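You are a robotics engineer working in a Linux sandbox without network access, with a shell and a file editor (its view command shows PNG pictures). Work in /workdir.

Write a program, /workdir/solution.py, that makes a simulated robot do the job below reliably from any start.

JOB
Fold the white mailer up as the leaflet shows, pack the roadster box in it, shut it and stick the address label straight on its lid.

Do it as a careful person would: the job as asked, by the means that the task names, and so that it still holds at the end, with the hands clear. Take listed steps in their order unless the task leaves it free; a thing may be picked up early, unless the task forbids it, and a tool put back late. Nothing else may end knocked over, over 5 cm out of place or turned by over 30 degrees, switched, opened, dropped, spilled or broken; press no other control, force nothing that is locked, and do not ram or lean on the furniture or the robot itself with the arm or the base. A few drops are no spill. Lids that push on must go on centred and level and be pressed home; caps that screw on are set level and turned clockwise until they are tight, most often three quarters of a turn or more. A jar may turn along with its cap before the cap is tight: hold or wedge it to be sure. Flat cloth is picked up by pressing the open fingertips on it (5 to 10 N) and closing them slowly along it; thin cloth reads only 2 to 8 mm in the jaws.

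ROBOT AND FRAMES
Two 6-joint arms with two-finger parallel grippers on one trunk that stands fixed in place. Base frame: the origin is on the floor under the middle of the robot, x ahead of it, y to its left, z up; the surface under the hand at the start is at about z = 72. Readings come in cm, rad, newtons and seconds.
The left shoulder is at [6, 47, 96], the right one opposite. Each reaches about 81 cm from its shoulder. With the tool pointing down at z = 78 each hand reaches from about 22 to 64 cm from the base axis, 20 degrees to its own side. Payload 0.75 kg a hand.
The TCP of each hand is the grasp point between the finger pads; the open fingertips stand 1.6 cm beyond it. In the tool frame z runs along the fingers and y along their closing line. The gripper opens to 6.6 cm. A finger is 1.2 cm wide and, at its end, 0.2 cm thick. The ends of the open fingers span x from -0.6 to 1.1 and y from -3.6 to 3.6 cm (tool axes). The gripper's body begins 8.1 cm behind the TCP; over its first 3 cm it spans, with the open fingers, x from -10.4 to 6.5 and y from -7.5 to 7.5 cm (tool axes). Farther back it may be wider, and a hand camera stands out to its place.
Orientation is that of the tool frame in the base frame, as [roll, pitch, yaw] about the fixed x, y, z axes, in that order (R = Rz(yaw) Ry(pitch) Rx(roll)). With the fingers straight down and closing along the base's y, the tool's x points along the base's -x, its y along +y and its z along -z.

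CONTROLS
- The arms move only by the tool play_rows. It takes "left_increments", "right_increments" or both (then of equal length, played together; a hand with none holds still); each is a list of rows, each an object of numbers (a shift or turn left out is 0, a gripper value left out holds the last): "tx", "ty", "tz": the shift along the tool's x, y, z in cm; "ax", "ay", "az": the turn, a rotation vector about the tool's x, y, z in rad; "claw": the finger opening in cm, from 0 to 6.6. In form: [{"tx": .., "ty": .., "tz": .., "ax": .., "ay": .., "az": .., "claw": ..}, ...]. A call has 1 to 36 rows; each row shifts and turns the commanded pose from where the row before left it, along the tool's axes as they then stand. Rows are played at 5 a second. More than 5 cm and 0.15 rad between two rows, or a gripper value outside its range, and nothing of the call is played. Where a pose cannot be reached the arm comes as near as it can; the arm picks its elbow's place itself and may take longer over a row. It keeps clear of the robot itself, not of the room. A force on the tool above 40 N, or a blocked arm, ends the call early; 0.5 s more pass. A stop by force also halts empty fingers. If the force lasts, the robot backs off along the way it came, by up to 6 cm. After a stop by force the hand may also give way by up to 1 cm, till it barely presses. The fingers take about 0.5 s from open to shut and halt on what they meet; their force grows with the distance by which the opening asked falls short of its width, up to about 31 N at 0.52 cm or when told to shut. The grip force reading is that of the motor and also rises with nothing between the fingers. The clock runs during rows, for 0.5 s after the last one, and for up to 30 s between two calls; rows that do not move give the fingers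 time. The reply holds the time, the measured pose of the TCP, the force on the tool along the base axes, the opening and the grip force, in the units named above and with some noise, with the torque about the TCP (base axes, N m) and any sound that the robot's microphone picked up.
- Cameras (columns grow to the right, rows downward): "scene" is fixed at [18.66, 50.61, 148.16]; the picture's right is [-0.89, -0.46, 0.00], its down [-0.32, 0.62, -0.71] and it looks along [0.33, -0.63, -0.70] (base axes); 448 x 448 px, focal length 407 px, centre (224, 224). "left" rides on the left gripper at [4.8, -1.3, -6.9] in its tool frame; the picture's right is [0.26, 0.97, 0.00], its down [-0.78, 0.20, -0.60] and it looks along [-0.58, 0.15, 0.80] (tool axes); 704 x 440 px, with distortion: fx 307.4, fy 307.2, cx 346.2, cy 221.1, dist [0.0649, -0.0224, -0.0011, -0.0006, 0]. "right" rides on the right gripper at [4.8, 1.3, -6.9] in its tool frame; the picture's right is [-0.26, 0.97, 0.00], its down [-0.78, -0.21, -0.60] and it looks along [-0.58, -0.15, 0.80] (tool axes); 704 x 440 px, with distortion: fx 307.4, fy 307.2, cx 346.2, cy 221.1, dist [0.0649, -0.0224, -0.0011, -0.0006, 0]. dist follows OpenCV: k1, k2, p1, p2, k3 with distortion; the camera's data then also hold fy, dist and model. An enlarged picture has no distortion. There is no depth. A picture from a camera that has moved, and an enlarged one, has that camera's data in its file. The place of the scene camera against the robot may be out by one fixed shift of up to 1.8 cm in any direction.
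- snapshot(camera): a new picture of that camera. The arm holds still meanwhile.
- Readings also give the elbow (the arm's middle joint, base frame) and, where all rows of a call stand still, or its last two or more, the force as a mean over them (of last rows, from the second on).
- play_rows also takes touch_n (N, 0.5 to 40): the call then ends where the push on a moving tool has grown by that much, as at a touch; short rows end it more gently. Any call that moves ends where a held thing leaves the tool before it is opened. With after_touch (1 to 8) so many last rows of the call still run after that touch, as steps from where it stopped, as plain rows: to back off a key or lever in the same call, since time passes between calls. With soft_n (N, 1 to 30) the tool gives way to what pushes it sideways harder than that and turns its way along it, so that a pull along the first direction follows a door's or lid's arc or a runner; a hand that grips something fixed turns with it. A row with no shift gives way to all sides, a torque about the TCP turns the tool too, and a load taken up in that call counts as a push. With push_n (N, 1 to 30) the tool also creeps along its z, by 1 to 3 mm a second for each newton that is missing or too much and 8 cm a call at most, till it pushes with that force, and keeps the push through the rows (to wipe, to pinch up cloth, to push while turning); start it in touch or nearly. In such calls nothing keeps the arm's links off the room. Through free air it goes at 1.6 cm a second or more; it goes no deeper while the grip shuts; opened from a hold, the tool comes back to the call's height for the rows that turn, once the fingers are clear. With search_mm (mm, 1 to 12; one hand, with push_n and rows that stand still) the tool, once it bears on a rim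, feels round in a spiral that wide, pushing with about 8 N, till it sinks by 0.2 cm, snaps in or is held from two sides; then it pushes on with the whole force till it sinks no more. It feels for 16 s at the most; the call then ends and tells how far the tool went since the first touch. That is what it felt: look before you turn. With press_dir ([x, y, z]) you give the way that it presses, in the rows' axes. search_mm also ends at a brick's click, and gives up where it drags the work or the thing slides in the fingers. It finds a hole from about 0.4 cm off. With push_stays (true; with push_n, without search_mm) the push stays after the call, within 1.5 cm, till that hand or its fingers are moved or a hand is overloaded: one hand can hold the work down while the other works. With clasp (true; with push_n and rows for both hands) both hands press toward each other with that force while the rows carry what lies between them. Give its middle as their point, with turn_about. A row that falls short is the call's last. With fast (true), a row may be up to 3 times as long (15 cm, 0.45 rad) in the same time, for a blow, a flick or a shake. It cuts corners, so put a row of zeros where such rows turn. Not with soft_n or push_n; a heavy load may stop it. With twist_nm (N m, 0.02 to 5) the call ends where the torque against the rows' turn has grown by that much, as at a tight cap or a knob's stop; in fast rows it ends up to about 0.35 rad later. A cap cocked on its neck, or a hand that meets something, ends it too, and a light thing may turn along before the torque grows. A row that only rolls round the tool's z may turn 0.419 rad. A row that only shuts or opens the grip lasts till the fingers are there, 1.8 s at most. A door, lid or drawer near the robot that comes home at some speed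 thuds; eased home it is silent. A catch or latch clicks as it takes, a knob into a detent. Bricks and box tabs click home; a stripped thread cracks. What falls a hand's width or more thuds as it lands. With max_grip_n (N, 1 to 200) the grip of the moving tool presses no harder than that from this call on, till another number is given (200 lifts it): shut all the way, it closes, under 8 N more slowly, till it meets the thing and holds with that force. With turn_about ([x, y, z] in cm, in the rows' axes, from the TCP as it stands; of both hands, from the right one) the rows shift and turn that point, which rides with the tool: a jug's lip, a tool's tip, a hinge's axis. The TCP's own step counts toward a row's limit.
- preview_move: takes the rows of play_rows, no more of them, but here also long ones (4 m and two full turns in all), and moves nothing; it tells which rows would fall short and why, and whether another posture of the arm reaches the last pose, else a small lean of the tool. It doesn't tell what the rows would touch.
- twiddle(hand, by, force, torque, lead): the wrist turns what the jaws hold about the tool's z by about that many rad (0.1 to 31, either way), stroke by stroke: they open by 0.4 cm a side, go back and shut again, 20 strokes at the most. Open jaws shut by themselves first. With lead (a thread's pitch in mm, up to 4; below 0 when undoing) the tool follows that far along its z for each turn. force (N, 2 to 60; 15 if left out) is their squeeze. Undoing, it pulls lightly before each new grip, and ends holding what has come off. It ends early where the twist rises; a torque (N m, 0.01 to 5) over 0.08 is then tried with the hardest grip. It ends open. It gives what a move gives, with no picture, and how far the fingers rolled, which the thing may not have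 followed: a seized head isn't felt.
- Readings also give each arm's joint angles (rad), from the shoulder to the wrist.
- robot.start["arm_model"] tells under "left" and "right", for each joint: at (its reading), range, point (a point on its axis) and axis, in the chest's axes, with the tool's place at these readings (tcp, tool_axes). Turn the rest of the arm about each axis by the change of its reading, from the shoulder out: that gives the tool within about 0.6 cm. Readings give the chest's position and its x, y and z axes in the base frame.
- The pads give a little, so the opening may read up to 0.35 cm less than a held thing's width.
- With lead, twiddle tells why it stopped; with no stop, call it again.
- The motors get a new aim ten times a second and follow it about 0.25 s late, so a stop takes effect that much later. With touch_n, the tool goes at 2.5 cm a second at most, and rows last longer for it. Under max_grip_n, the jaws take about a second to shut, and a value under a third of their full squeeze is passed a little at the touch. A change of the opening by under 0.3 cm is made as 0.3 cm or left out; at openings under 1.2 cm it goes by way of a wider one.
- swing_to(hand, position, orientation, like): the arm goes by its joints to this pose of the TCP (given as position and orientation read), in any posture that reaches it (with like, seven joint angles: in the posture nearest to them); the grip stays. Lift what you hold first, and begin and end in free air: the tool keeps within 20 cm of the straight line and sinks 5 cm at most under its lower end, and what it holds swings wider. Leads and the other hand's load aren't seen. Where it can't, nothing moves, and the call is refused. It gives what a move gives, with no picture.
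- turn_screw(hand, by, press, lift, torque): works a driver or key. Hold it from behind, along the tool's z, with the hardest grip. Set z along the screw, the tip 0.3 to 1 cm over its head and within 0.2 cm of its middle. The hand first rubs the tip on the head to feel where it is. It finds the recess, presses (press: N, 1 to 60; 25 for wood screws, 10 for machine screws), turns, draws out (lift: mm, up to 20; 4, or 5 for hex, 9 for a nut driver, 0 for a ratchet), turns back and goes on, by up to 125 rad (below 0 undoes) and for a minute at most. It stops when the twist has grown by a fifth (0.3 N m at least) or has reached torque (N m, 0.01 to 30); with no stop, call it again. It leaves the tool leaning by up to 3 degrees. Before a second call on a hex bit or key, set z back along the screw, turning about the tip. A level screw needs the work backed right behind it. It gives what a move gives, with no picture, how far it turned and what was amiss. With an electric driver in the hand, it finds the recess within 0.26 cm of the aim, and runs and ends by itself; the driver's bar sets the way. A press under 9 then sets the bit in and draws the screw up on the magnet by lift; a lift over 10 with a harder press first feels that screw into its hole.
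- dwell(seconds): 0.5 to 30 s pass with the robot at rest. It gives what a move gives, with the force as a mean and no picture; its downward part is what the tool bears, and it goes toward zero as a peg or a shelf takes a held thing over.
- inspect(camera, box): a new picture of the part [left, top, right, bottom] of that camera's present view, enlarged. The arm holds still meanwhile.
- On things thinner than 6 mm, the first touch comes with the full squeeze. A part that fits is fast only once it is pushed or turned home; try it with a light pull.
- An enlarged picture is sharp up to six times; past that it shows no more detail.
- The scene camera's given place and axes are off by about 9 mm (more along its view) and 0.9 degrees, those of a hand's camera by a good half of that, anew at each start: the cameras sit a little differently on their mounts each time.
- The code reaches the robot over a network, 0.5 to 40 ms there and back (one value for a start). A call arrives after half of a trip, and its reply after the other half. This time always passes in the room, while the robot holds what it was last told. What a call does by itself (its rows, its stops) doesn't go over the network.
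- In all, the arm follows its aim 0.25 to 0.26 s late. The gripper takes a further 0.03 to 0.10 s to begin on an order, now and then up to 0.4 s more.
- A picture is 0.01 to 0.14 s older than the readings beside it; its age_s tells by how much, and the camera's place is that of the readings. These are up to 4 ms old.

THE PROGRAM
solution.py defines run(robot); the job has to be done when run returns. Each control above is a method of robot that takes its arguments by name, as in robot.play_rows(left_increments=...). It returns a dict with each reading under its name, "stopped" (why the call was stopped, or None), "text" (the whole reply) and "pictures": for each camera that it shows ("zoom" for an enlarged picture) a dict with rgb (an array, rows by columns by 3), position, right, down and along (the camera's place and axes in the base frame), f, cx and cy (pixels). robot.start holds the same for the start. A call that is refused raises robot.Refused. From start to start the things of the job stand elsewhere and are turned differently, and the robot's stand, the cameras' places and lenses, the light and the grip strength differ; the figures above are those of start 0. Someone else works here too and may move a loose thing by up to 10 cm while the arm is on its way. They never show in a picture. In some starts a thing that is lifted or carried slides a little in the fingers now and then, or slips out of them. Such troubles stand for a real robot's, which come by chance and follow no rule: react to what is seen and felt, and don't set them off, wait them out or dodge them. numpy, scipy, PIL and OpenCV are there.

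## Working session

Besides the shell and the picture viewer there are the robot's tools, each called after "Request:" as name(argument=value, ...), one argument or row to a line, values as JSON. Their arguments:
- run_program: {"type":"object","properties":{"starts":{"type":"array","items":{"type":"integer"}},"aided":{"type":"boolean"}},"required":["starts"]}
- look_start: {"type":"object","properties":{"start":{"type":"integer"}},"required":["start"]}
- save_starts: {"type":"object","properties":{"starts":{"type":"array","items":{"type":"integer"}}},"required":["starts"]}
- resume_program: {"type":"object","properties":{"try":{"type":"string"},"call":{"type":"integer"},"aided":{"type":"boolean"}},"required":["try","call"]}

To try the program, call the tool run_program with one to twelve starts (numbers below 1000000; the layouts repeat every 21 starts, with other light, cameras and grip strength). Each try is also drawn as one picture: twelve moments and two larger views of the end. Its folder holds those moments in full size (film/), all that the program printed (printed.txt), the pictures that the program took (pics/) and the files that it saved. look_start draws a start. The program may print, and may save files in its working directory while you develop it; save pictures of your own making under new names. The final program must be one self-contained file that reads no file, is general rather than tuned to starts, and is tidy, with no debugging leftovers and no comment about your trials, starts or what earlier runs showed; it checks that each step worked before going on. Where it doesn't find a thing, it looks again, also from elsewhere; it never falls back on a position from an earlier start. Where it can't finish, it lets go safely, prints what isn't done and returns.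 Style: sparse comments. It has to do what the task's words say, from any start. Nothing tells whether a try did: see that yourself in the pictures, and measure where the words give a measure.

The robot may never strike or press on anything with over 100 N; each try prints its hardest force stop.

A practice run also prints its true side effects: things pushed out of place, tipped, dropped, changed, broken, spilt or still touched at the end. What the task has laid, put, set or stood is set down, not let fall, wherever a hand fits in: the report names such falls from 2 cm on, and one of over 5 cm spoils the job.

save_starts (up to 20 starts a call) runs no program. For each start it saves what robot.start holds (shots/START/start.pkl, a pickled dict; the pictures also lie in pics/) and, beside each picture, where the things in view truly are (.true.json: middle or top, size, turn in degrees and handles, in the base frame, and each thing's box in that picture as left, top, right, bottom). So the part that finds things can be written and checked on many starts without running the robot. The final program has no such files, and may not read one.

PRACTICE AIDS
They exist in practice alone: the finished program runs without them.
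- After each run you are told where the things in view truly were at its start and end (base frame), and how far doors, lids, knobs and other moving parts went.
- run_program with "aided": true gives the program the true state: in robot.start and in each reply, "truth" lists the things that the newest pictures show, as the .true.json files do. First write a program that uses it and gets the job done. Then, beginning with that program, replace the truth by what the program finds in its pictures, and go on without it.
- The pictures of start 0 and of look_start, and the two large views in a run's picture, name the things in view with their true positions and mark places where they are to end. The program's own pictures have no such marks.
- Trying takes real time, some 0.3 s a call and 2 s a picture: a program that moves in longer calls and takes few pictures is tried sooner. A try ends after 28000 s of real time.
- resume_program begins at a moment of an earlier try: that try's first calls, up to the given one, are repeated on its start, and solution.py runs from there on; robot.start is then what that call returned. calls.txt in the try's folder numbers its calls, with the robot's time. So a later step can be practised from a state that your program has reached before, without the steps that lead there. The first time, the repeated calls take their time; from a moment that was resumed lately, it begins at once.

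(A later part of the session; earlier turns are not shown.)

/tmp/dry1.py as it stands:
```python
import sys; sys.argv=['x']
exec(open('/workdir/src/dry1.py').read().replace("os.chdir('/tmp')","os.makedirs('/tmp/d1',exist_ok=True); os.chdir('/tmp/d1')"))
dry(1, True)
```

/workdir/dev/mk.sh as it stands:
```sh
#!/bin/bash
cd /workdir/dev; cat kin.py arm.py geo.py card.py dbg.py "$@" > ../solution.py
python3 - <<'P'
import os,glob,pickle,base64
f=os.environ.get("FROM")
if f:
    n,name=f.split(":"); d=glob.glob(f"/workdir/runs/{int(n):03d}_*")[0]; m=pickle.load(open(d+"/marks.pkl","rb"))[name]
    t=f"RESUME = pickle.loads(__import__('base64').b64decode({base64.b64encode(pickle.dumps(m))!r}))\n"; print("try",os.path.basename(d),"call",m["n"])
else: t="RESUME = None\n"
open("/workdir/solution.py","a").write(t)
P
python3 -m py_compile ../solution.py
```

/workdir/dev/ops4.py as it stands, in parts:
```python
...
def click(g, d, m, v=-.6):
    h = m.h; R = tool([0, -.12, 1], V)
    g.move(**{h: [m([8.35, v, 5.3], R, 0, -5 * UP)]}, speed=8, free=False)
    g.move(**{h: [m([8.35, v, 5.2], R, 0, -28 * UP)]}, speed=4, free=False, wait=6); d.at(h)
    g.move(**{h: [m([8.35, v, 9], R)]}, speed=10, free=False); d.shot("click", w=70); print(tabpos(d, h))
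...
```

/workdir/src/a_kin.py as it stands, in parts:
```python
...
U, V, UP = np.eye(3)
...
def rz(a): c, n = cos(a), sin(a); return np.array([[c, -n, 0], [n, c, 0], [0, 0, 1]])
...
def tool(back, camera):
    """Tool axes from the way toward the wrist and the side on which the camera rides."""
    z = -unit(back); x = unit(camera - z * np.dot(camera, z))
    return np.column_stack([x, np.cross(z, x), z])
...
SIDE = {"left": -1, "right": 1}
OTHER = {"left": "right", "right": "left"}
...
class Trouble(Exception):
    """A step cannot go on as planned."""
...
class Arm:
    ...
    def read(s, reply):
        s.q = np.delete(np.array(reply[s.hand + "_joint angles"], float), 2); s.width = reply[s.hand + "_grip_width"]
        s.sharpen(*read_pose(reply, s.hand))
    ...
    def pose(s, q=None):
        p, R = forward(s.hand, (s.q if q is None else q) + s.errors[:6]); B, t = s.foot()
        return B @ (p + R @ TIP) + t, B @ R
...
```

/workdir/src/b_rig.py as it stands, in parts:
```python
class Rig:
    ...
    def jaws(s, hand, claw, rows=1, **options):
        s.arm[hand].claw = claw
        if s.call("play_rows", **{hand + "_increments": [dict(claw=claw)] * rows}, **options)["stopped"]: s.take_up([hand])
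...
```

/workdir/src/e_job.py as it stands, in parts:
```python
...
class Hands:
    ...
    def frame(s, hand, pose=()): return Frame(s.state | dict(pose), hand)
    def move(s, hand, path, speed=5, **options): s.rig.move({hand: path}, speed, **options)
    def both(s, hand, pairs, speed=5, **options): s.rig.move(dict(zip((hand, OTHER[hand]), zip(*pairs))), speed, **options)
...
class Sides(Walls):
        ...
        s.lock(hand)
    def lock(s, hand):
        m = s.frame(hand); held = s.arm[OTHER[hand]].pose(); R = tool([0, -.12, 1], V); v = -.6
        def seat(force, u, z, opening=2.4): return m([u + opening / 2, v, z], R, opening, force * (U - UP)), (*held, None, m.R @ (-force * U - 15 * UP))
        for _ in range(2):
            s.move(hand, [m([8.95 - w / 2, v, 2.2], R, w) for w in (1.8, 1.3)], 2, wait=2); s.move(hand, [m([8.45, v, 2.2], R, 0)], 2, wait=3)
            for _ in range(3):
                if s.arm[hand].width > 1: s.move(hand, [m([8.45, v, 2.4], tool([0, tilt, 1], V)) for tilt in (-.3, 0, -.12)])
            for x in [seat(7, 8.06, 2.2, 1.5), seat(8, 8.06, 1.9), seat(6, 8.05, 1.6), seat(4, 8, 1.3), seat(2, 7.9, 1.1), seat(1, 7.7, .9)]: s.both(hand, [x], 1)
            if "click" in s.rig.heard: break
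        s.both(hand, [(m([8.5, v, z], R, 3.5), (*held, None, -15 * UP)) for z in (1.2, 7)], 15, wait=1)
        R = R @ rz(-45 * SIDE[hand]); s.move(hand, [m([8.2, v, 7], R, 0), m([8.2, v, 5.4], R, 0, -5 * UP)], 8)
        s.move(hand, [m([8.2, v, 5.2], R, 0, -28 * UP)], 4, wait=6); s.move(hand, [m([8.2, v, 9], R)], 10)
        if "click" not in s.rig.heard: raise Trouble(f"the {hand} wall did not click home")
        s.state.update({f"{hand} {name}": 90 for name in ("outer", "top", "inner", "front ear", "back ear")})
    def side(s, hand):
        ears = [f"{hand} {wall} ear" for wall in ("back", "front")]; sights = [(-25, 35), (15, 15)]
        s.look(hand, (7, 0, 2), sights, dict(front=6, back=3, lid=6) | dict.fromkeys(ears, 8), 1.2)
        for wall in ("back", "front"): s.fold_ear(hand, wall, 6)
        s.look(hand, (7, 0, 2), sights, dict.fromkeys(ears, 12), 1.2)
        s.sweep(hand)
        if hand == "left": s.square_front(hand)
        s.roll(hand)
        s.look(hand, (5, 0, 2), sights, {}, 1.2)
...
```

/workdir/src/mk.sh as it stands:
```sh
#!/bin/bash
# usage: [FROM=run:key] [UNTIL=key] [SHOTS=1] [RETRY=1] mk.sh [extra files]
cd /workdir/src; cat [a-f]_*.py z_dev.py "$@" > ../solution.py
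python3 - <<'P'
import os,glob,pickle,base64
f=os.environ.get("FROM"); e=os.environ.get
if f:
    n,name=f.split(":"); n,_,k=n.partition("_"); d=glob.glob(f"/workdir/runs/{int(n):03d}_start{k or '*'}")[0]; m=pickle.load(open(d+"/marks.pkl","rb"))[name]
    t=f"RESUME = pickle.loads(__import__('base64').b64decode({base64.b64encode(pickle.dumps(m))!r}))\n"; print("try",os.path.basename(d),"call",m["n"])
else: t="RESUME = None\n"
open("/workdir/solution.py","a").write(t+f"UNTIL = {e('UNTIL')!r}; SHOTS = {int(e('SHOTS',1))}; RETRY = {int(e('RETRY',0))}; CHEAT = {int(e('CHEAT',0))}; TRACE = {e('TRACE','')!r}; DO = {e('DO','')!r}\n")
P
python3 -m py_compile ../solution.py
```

```bash
cd /workdir/runs; cut -c1-170 124*/log.txt
```

```text
  ! 350 stopped in row 1 (left hand): the held thing left the tool
     355 lock l [7.5 -0.4 1.7] e[-0.6 0.2 0.4] w2.0 x=35.0 y=3.1 yaw=-90 F=87 B=92 lid=-16 LFE=89 LBE=89 LO=89 LT=90 LI=73 RFE=-20 RW=5 RT=1 <88.6 89.8 sum 251.0>
     356 lock l [7.8 -0.4 1.8] e[-0.6 0.2 0.5] w1.4 LT=75 LI=96 <89.0 74.7 sum 260.2>
     357 lock l [8.1 -0.4 1.6] e[-0.1 0.2 0.3] w2.5 | r [7.8 5. 2.9] e[0.1 -0.1 0.1] w0.2 y=2.9 <89.0 74.8 sum 260.1>
     358 lock l [8.8 -0.5 1.6] e[-0.4 0.1 0.3] w2.7 | r [7.9 4.9 2.8] e[0.2 -0.2 -0. ] w0.2 LO=90 LT=71 LI=109 RW=6 <89.9 70.8 sum 270.0>
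     359 lock l [8.9 -0.4 1.6] e[-0.3 0.2 0.3] w2.8 | r [7.8 4.9 2.8] e[0.1 -0.3 -0. ] w0.2 x=34.8 yaw=-91 <89.9 71.0 sum 270.0>
     360 lock l [9. -0.4 1.6] e[-0.3 0.2 0.3] w2.8 | r [7.8 4.8 2.7] e[0.1 -0.3 -0. ] w0.2  <89.9 71.5 sum 270.1>
     361 lock l [9. -0.4 1.6] e[-0.2 0.2 0.3] w2.9 | r [7.8 4.8 2.7] e[0.1 -0.4 -0.1] w0.2 LT=72 LI=108 <89.8 72.0 sum 270.0>
     362 lock l [9.1 -0.5 1.6] e[-0.2 0.1 0.3] w2.9 | r [7.7 4.8 2.8] e[0.1 -0.4 -0. ] w0.2 y=3.1 <89.8 72.4 sum 270.0>
     363 lock l [9.1 -0.4 1.5] e[-0.1 0.2 0.2] w2.9 | r [7.7 4.7 2.8] e[0.1 -0.4 -0. ] w0.2 RW=5 <89.8 72.8 sum 270.1>
  ! 364 heard: click, click
     364 lock l [9. -0.4 1.4] e[-0.3 0.2 0.4] w2.7 | r [7.7 4.7 2.7] e[0.1 -0.4 -0.1] w0.2 LT=81 LI=100 <89.6 80.7 sum 270.1>
     365 lock l [8.8 -0.5 1. ] e[-0.2 0.1 0. ] w2.5 | r [7.8 4.8 2.7] e[0.1 -0.4 -0. ] w0.2 F=88 <89.6 80.7 sum 270.0>
  [366] roll left: 
== end @366 sim 549 real 75 cpu 1
```

```bash
cd /workdir/src; python3 - <<'P'
s=open("e_job.py").read()
a=s.index("    def lock(s, hand)"); b=s.index("    def side(s, hand)")
s=s[:a]+'''    def lock(s, hand):
        """Squeezes the rolled wall together low down, then bears on its inner face and rubs it down till the tabs click."""
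        m = s.frame(hand); held = s.arm[OTHER[hand]].pose(); R = tool([0, -.12, 1], V); v = -.6
        def at(opening, u, z, out=0, down=0): return m([u + opening / 2, v, z], R, opening, out * U - down * UP), (*held, None, m.R @ (-out * U - 15 * UP))
        s.both(hand, [at(2.8, 6.2, 1.4), at(1.8, 7.2, 1.4)], 2)
        for out in (12, 15, 18):
            s.both(hand, [at(1.3, 7.7, 1.4)], 2, wait=2)
            if s.arm[hand].width > 1.55 or out > 12: s.rig.jaws(hand, 0, 2); s.rig.jaws(hand, 1.3)
            s.both(hand, [at(1.8, 7.7, 1.4, 6), at(2.4, 8.05, 1.4, out)], 1.5); s.both(hand, [at(2.4, 8.05, .9, out, out - 2)], 1, wait=2)
            if "click" in s.rig.heard: break
        s.both(hand, [at(2.4, 7.6, 1), at(3.5, 6.7, 1.2), at(3.5, 6.7, 7)], 8, wait=1)
        if "click" not in s.rig.heard: raise Trouble(f"the {hand} wall did not click home")
        R = R @ rz(-45 * SIDE[hand]); s.move(hand, [m([8.3, v, 7], R, 0), m([8.3, v, 5.4], R, 0, -5 * UP)], 8)
        s.move(hand, [m([8.3, v, 5.2], R, 0, -25 * UP)], 4, wait=4); s.move(hand, [m([8.3, v, 9], R)], 10)
        s.state.update({f"{hand} {name}": angle for name, angle in (("outer", 89.5), ("top", 85), ("inner", 94), ("front ear", 89.5), ("back ear", 89.5))})
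'''+s[b:]
open("e_job.py","w").write(s)
P
FROM=121_2:roll_left DO='s.roll("left")' CHEAT=1 TRACE=lock ./mk.sh
```

```text
try 121_start2 call 274
```

Request:
resume_program(
  try="121_start2",
  call=274,
  aided=true,
)

```text
start 2: the program ran to its end; ended at 468 s after 33 calls; force stops 0; side effects: parcel back is still touched; parcel right back ear is still touched; parcel right dust is still touched; picture: runs/125_start2/film.png
truly, at the start (base frame, cm): white mailer middle [26.8, -6.6, 72.1], turned -90.0 degrees; roadster box middle [45.3, 11.2, 73.7], turned -39.0 degrees; white mailer inside top [27.2, -6.6, 72.3], turned -90.0 degrees; address label middle [41.4, -34.8, 79.5], turned -98.0 degrees; label feeder middle [45.7, -35.4, 75.7], turned -98.0 degrees; white mailer left back ear middle [34.4, 4.1, 72.1], turned to 0.0 degrees (shut 90.0, open 0.0); white mailer left lid wing middle [42.2, 2.7, 72.1], turned to 0.0 degrees (shut 90.0, open 0.0); white mailer left outer wall middle [26.9, 4.6, 72.1], turned to -0.0 degrees (shut 90.0, open 0.0); white mailer left wall top middle [26.9, 7.4, 72.1], turned to 0.0 degrees (shut 90.0, open 0.0); white mailer back wall middle [34.5, -6.7, 72.1], turned to -0.0 degrees (shut 90.0, open 0.0); white mailer left inner wall middle [26.9, 10.0, 72.1], turned to 0.0 degrees (shut 90.0, open 0.0); white mailer lid middle [42.0, -6.7, 72.1], turned to -0.0 degrees (shut 90.0, open 0.0); white mailer left front ear middle [19.4, 4.2, 72.1], turned to -0.0 degrees (shut 90.0, open 0.0); white mailer tuck flap middle [49.1, -6.7, 72.1], turned to 0.0 degrees (shut 90.0, open 0.0); white mailer right inner wall middle [26.8, -23.3, 72.1], turned to 0.0 degrees (shut 90.0, open 0.0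); white mailer right lid wing middle [42.1, -16.1, 72.1], turned to 0.0 degrees (shut 90.0, open 0.0)
truly, at the end (base frame, cm): white mailer middle [35.0, 3.4, 72.2], turned -90.0 degrees; roadster box middle [57.7, 20.3, 73.7], turned -90.0 degrees; white mailer inside top [35.4, 3.4, 72.3], turned -90.0 degrees; address label middle [41.4, -34.8, 79.5], turned -98.0 degrees; white mailer right back ear middle [40.2, -7.4, 74.4], turned to -1.0 degrees (shut 90.0, open 0.0); white mailer left inner wall middle [35.0, 12.7, 76.9], turned to 65.6 degrees (shut 90.0, open 0.0); white mailer left wall top middle [35.0, 15.1, 76.3], turned to 54.5 degrees (shut 90.0, open 0.0); white mailer right lid wing middle [41.3, -6.0, 82.0], turned to 3.0 degrees (shut 90.0, open 0.0); white mailer right outer wall middle [35.0, -7.9, 72.2], turned to 1.1 degrees (shut 90.0, open 0.0); white mailer left front ear middle [31.8, 12.1, 74.6], turned to 83.4 degrees (shut 90.0, open 0.0); white mailer left lid wing middle [41.3, 12.8, 82.0], turned to -0.1 degrees (shut 90.0, open 0.0); white mailer left outer wall middle [35.0, 13.7, 74.1], turned to 51.5 degrees (shut 90.0, open 0.0); white mailer left back ear middle [37.9, 12.0, 74.4], turned to 87.6 degrees (shut 90.0, open 0.0); white mailer right wall top middle [35.0, -10.6, 72.3], turned to 1.3 degrees (shut 90.0, open 0.0); white mailer back wall middle [40.2, 3.4, 74.6], turned to 91.6 degrees (shut 90.0, open 0.0); white mailer right inner wall middle [35.0, -13.3, 72.4], turned to 0.2 degrees (shut 90.0, open 0.0)
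truly, parts that move: white mailer left back ear turns from 90 (shut) to 0 (open) degrees: 0 at the start, -6.8 to 141.3 on the way, 87.6 at the end; white mailer left lid wing turns from 90 (shut) to 0 (open) degrees: 0 at the start, -0.2 to 1.4 on the way, -0.1 at the end; white mailer left outer wall turns from 90 (shut) to 0 (open) degrees: -0 at the start, -0.1 to 90.5 on the way, 51.5 at the end; white mailer left wall top turns from 90 (shut) to 0 (open) degrees: 0 at the start, 0 to 98.5 on the way, 54.5 at the end; white mailer back wall turns from 90 (shut) to 0 (open) degrees: -0 at the start, -0 to 135 on the way, 91.6 at the end; white mailer left inner wall turns from 90 (shut) to 0 (open) degrees: 0 at the start, 0 to 111.2 on the way, 65.6 at the end; white mailer lid turns from 90 (shut) to 0 (open) degrees: -0 at the start, -18.6 to 7.7 on the way, -14.8 at the end; white mailer left front ear turns from 90 (shut) to 0 (open) degrees: -0 at the start, -31.4 to 136.1 on the way, 83.4 at the end
```

```bash
cd /workdir/runs; cut -c1-170 125*/log.txt; cd ../src; FROM=121_9:shut UNTIL=label_lid CHEAT=1 TRACE=shut ./mk.sh
```

```text
     287 lock l [7.6 -0.5 1.8] e[-0.5 0.1 0.4] w1.9 | r [7.6 5.3 3. ] e[0.2 0. -0. ] w0.2 x=35.0 y=3.4 yaw=-90 F=87 B=92 lid=-16 LFE=89 LBE=89 LO=89 LT=90 LI=72 RFE=-20 R
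  ! 288 stopped in row 3 (left hand): the held thing left the tool
     291 lock l [8.1 -0.3 1.6] e[-0.3 0.3 0.2] w1.4 | r [7.7 5.3 3. ] e[0.3 0. -0. ] w0.2 yaw=-89 LO=90 LT=71 LI=106 <89.6 70.6 sum 266.7>
     291 lock l [8.1 -0.3 1.6] e[-0.3 0.3 0.2] w1.4 | r [7.7 5.3 3. ] e[0.3 0. -0. ] w0.2  <89.6 70.6 sum 266.7>
     292 lock l [8.9 -0.3 2. ] e[-0.3 0.3 0.6] w2.5 | r [7.7 5.3 3. ] e[0.3 -0. 0. ] w0.2 yaw=-90 LT=69 LI=111 RO=3 <89.9 69.4 sum 269.9>
     293 lock l [9.1 -0.4 1.3] e[-0.2 0.2 0.4] w2.5 | r [7.5 5. 3. ] e[0.1 -0.2 -0. ] w0.2 RW=4 RO=1 <89.9 69.7 sum 269.9>
     294 lock l [8.2 -0.8 1.4] e[-0.1 -0.2 -0. ] w1.3 | r [7.5 5. 2.9] e[0.1 -0.3 -0.1] w0.2 x=34.7 LI=107 <89.7 70.0 sum 266.8>
     297 lock l [9.5 -0.3 2. ] e[0.2 0.3 0.6] w2.7 | r [7.5 4.8 3. ] e[0.1 -0.4 -0.1] w0.2 x=34.9 y=3.8 yaw=-92 LI=111 RO=3 <89.9 69.4 sum 270.0>
     298 lock l [9.6 -0.5 1.1] e[0.3 0.1 0.2] w2.7 | r [7.4 4.7 2.9] e[0. -0.5 -0.1] w0.2 x=34.7 RW=2 RO=1 <89.9 69.8 sum 270.0>
     299 lock l [8.3 -0.8 1.1] e[-0.1 -0.2 -0.3] w1.2 | r [7.4 4.8 2.9] e[0. -0.4 -0.1] w0.2 yaw=-90 LI=106 RW=4 <89.7 69.7 sum 265.4>
     302 lock l [9.4 -0.3 1.7] e[0.1 0.3 0.3] w2.7 | r [7.6 4.9 2.9] e[0.2 -0.4 -0.1] w0.2 x=34.9 yaw=-91 lid=-15 LI=111 RO=3 <89.9 69.3 sum 270.0>
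     303 lock l [9.4 -0.4 0.9] e[0.2 0.2 0. ] w2.7 | r [7.5 4.8 2.8] e[0.1 -0.5 -0.2] w0.2 RW=2 RO=1 <89.9 69.8 sum 270.0>
     304 lock l [8.2 -0.4 7.4] e[-0.2 0.2 0.4] w3.5 | r [7.5 4.9 2.8] e[0.1 -0.4 -0.2] w0.2 x=34.6 y=3.6 yaw=-90 LFE=83 LBE=88 LO=52 LT=54 LI=66 RW=3 <51.5 54.5 sum 171.6
STOPPED lock:845 < roll:833 < g:1030 < <module>:1 Trouble('the left wall did not click home')
     l tip [ 8.2  -0.44  7.4 ] err [-0.25  0.16  0.4 ] w 3.49
     r tip [7.52 4.85 2.82] err [ 0.14 -0.42 -0.21] w 0.18
  [305] stop: 
try 121_start9 call 550
```

```bash
cd /workdir/src; python3 - <<'P'
s=open("e_job.py").read()
a=s.index("        for out in (12, 15, 18):"); b=s.index('''            if "click" in s.rig.heard: break''')
s=s[:a]+'''        for most in (13, 16, 19, 16):
            s.both(hand, [at(1.3, 7.7, 1.5)], 2, wait=2)
            if s.arm[hand].width > 1.55: s.rig.jaws(hand, 0, 2)
            s.both(hand, [at(2.4, 7.3, 1.5, 3)], 2)
            for out in np.arange(4, most + 1, 3): s.both(hand, [at(2.4, 7.8, 1.5, k, .6 * k) for k in out + np.arange(-2, 1)], 1)
            s.both(hand, [at(2.4, 8, .9, most, most - 1)], 1, wait=2)
'''+s[b:]
open("e_job.py","w").write(s)
P
FROM=121_2:roll_left DO='s.roll("left")' CHEAT=1 TRACE=lock ./mk.sh
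```

```text
try 121_start2 call 274
```

Request:
resume_program(
  try="121_start2",
  call=274,
  aided=true,
)

```text
start 2: the program ran to its end; ended at 462 s after 28 calls; force stops 0; side effects: parcel back is still touched; parcel right dust is still touched; picture: runs/126_start2/film.png
truly, at the start (base frame, cm): white mailer middle [26.8, -6.6, 72.1], turned -90.0 degrees; roadster box middle [45.3, 11.2, 73.7], turned -39.0 degrees; white mailer inside top [27.2, -6.6, 72.3], turned -90.0 degrees; address label middle [41.4, -34.8, 79.5], turned -98.0 degrees; label feeder middle [45.7, -35.4, 75.7], turned -98.0 degrees; white mailer left back ear middle [34.4, 4.1, 72.1], turned to 0.0 degrees (shut 90.0, open 0.0); white mailer left lid wing middle [42.2, 2.7, 72.1], turned to 0.0 degrees (shut 90.0, open 0.0); white mailer left outer wall middle [26.9, 4.6, 72.1], turned to -0.0 degrees (shut 90.0, open 0.0); white mailer left wall top middle [26.9, 7.4, 72.1], turned to 0.0 degrees (shut 90.0, open 0.0); white mailer back wall middle [34.5, -6.7, 72.1], turned to -0.0 degrees (shut 90.0, open 0.0); white mailer left inner wall middle [26.9, 10.0, 72.1], turned to 0.0 degrees (shut 90.0, open 0.0); white mailer lid middle [42.0, -6.7, 72.1], turned to -0.0 degrees (shut 90.0, open 0.0); white mailer left front ear middle [19.4, 4.2, 72.1], turned to -0.0 degrees (shut 90.0, open 0.0); white mailer tuck flap middle [49.1, -6.7, 72.1], turned to 0.0 degrees (shut 90.0, open 0.0); white mailer right inner wall middle [26.8, -23.3, 72.1], turned to 0.0 degrees (shut 90.0, open 0.0); white mailer right lid wing middle [42.1, -16.1, 72.1], turned to 0.0 degrees (shut 90.0, open 0.0)
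truly, at the end (base frame, cm): white mailer middle [35.3, 3.1, 72.2], turned -89.0 degrees; roadster box middle [57.7, 20.3, 73.7], turned -90.0 degrees; white mailer inside top [35.7, 3.1, 72.3], turned -89.0 degrees; address label middle [41.4, -34.8, 79.5], turned -98.0 degrees; white mailer right back ear middle [40.6, -7.6, 74.4], turned to -1.0 degrees (shut 90.0, open 0.0); white mailer left wall top middle [35.2, 11.6, 77.0], turned to 85.9 degrees (shut 90.0, open 0.0); white mailer right lid wing middle [41.5, -6.3, 82.1], turned to 5.3 degrees (shut 90.0, open 0.0); white mailer left lid wing middle [41.5, 12.5, 82.1], turned to -0.1 degrees (shut 90.0, open 0.0); white mailer right outer wall middle [35.4, -8.2, 72.2], turned to 0.9 degrees (shut 90.0, open 0.0); white mailer left inner wall middle [35.2, 11.2, 74.7], turned to 93.3 degrees (shut 90.0, open 0.0); white mailer left outer wall middle [35.2, 11.9, 74.6], turned to 89.4 degrees (shut 90.0, open 0.0); white mailer right wall top middle [35.4, -10.9, 72.2], turned to 1.3 degrees (shut 90.0, open 0.0); white mailer back wall middle [40.5, 3.1, 74.6], turned to 91.6 degrees (shut 90.0, open 0.0); white mailer left front ear middle [32.2, 11.6, 74.5], turned to 89.4 degrees (shut 90.0, open 0.0); white mailer left back ear middle [38.2, 11.6, 74.4], turned to 89.5 degrees (shut 90.0, open 0.0); white mailer lid middle [41.5, 3.1, 81.9], turned to -14.0 degrees (shut 90.0, open 0.0)
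truly, parts that move: white mailer left back ear turns from 90 (shut) to 0 (open) degrees: 0 at the start, 0 to 90 on the way, 89.5 at the end; white mailer left lid wing turns from 90 (shut) to 0 (open) degrees: 0 at the start, -0.1 to 0 on the way, -0.1 at the end; white mailer left outer wall turns from 90 (shut) to 0 (open) degrees: -0 at the start, -0 to 90.5 on the way, 89.4 at the end; white mailer left wall top turns from 90 (shut) to 0 (open) degrees: 0 at the start, 0 to 98.4 on the way, 85.9 at the end; white mailer back wall turns from 90 (shut) to 0 (open) degrees: -0 at the start, -0 to 92 on the way, 91.6 at the end; white mailer left inner wall turns from 90 (shut) to 0 (open) degrees: 0 at the start, 0 to 108.5 on the way, 93.3 at the end; white mailer lid turns from 90 (shut) to 0 (open) degrees: -0 at the start, -16.7 to -0 on the way, -14 at the end; white mailer left front ear turns from 90 (shut) to 0 (open) degrees: -0 at the start, -0 to 90 on the way, 89.4 at the end
```

```bash
cd /workdir/runs; cut -c1-170 $(ls -d 1*_start2 | tail -1)/log.txt | sed 's/| r \[[^w]*w0.2//'
```

```text
     287 lock l [7.6 -0.5 1.9] e[-0.5 0.1 0.5] w1.9  x=35.1 y=3.3 yaw=-90 F=87 B=92 lid=-16 LFE=89 LBE=89 LO=89 LT=92 LI=69 RFE=-20 R
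  ! 288 stopped in row 3 (left hand): the held thing left the tool
     291 lock l [8.2 -0.4 1.6] e[-0.1 0.2 0.1] w1.3  LO=90 LT=76 LI=104 <89.7 76.4 sum 270.0>
     291 lock l [8.2 -0.4 1.6] e[-0.1 0.2 0.1] w1.3   <89.7 76.4 sum 270.0>
     292 lock l [8.8 -0.6 1.2] e[0.3 0. -0.3] w2.5  LT=78 LI=102 <89.7 78.0 sum 270.1>
     293 lock l [8.9 -0.6 1.4] e[-0.1 0. -0.1] w2.6   <89.7 78.2 sum 270.1>
     294 lock l [8.9 -0.6 1.3] e[-0.1 0. -0.2] w2.6  lid=-14 <89.6 78.6 sum 270.0>
     295 lock l [9. -0.6 1.3] e[-0. 0. -0.2] w2.7  LT=79 LI=101 <89.6 79.2 sum 270.0>
  ! 296 heard: click, click
     296 lock l [9. -0.6 1.3] e[0. 0. -0.2] w2.7  LT=80 LI=100 RW=4 <89.6 80.3 sum 270.1>
     297 lock l [9. -0.6 1.1] e[-0.2 0. 0.2] w2.7   <89.6 80.4 sum 270.0>
     298 lock l [8.4 -0.5 7.4] e[-0. 0.1 0.4] w3.5  x=34.9 LI=99 <89.5 80.4 sum 268.5>
     299 lock l [8.3 -0.6 5.2] e[-0. -0. -0.2] w0.0 yaw=-89 <90.1 80.5 sum 269.1>
     300 lock l [8.2 -0.6 5.1] e[-0.1 -0. -0.1] w0.0 LT=85 LI=95 <90.5 85.4 sum 271.0>
     301 lock l [8.2 -0.5 9.3] e[-0.1 0.1 0.3] w0.0 LI=93 <89.4 85.9 sum 268.6>
  [302] roll left: 
== end @302 sim 462 real 53 cpu 1
```

```bash
cd /workdir/src; ls -la; wc -l *.py; cat mk.sh; cat sm.sh; cat dall.sh
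```

```text
total 160
drwxr-xr-x  2 agent agent  4096 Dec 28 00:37 .
drwxr-xr-x 10 agent agent  4096 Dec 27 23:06 ..
-rw-r--r--  1 agent agent  8728 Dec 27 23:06 a_kin.py
-rw-r--r--  1 agent agent 10571 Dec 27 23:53 b_rig.py
-rw-r--r--  1 agent agent  3755 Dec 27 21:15 c_card.py
-rw-r--r--  1 agent agent 20658 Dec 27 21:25 d_see.py
-rwxr-xr-x  1 agent agent   457 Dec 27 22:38 dall.sh
-rw-r--r--  1 agent agent  6028 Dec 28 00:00 dry.py
-rw-r--r--  1 agent agent  2075 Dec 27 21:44 dry1.py
-rw-r--r--  1 agent agent 29509 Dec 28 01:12 e_job.py
-rwxr-xr-x  1 agent agent   826 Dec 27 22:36 mk.sh
-rw-r--r--  1 agent agent  2613 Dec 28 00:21 off.py
-rwxr-xr-x  1 agent agent   259 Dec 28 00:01 sm.sh
-rw-r--r--  1 agent agent  1001 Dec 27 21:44 t1.py
-rw-r--r--  1 agent agent   763 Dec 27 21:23 t_box.py
-rw-r--r--  1 agent agent  1276 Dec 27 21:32 t_lab.py
-rw-r--r--  1 agent agent  1499 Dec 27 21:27 t_post.py
-rw-r--r--  1 agent agent   255 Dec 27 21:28 t_scan.py
-rw-r--r--  1 agent agent   482 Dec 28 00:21 x1.py
-rw-r--r--  1 agent agent   782 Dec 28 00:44 x2.py
-rw-r--r--  1 agent agent  9175 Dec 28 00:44 z_dev.py
  141 a_kin.py
  148 b_rig.py
   52 c_card.py
  258 d_see.py
   63 dry.py
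   35 dry1.py
  367 e_job.py
   39 off.py
   15 t1.py
   13 t_box.py
   20 t_lab.py
   19 t_post.py
    3 t_scan.py
   10 x1.py
   11 x2.py
  129 z_dev.py
 1323 total
#!/bin/bash
# usage: [FROM=run:key] [UNTIL=key] [SHOTS=1] [RETRY=1] mk.sh [extra files]
cd /workdir/src; cat [a-f]_*.py z_dev.py "$@" > ../solution.py
python3 - <<'P'
import os,glob,pickle,base64
f=os.environ.get("FROM"); e=os.environ.get
if f:
    n,name=f.split(":"); n,_,k=n.partition("_"); d=glob.glob(f"/workdir/runs/{int(n):03d}_start{k or '*'}")[0]; m=pickle.load(open(d+"/marks.pkl","rb"))[name]
    t=f"RESUME = pickle.loads(__import__('base64').b64decode({base64.b64encode(pickle.dumps(m))!r}))\n"; print("try",os.path.basename(d),"call",m["n"])
else: t="RESUME = None\n"
open("/workdir/solution.py","a").write(t+f"UNTIL = {e('UNTIL')!r}; SHOTS = {int(e('SHOTS',1))}; RETRY = {int(e('RETRY',0))}; CHEAT = {int(e('CHEAT',0))}; TRACE = {e('TRACE','')!r}; DO = {e('DO','')!r}\n")
P
python3 -m py_compile ../solution.py
#!/bin/bash
# sm.sh run : one line per start
for d in /workdir/runs/$1*_start*; do echo "$(basename $d): $(grep '^== ' $d/log.txt | tail -1) $(grep STOPPED $d/log.txt | sed 's/ < g:[0-9]*//g; s/ < <lambda>:[0-9]*//; s/move:[0-9]* < //g' | cut -c1-230)"; done
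#!/bin/bash
# dall.sh filter n...
f=$1; shift
for n in "$@"; do echo "import sys; sys.argv=['x']
exec(open('/workdir/src/dry1.py').read().replace(\"os.chdir('/tmp')\",\"os.makedirs('/tmp/d$n',exist_ok=True); os.chdir('/tmp/d$n')\"))
dry($n, True)" > /tmp/dry$n.py; done
printf "%s\n" "$@" | xargs -P2 -I{} sh -c 'FAST=1 OMP_NUM_THREADS=1 python3 /tmp/dry{}.py > /tmp/dry{}.txt 2>&1'
for n in "$@"; do echo $n $(grep -E "$f|STOP|Error" /tmp/dry$n.txt); done
```

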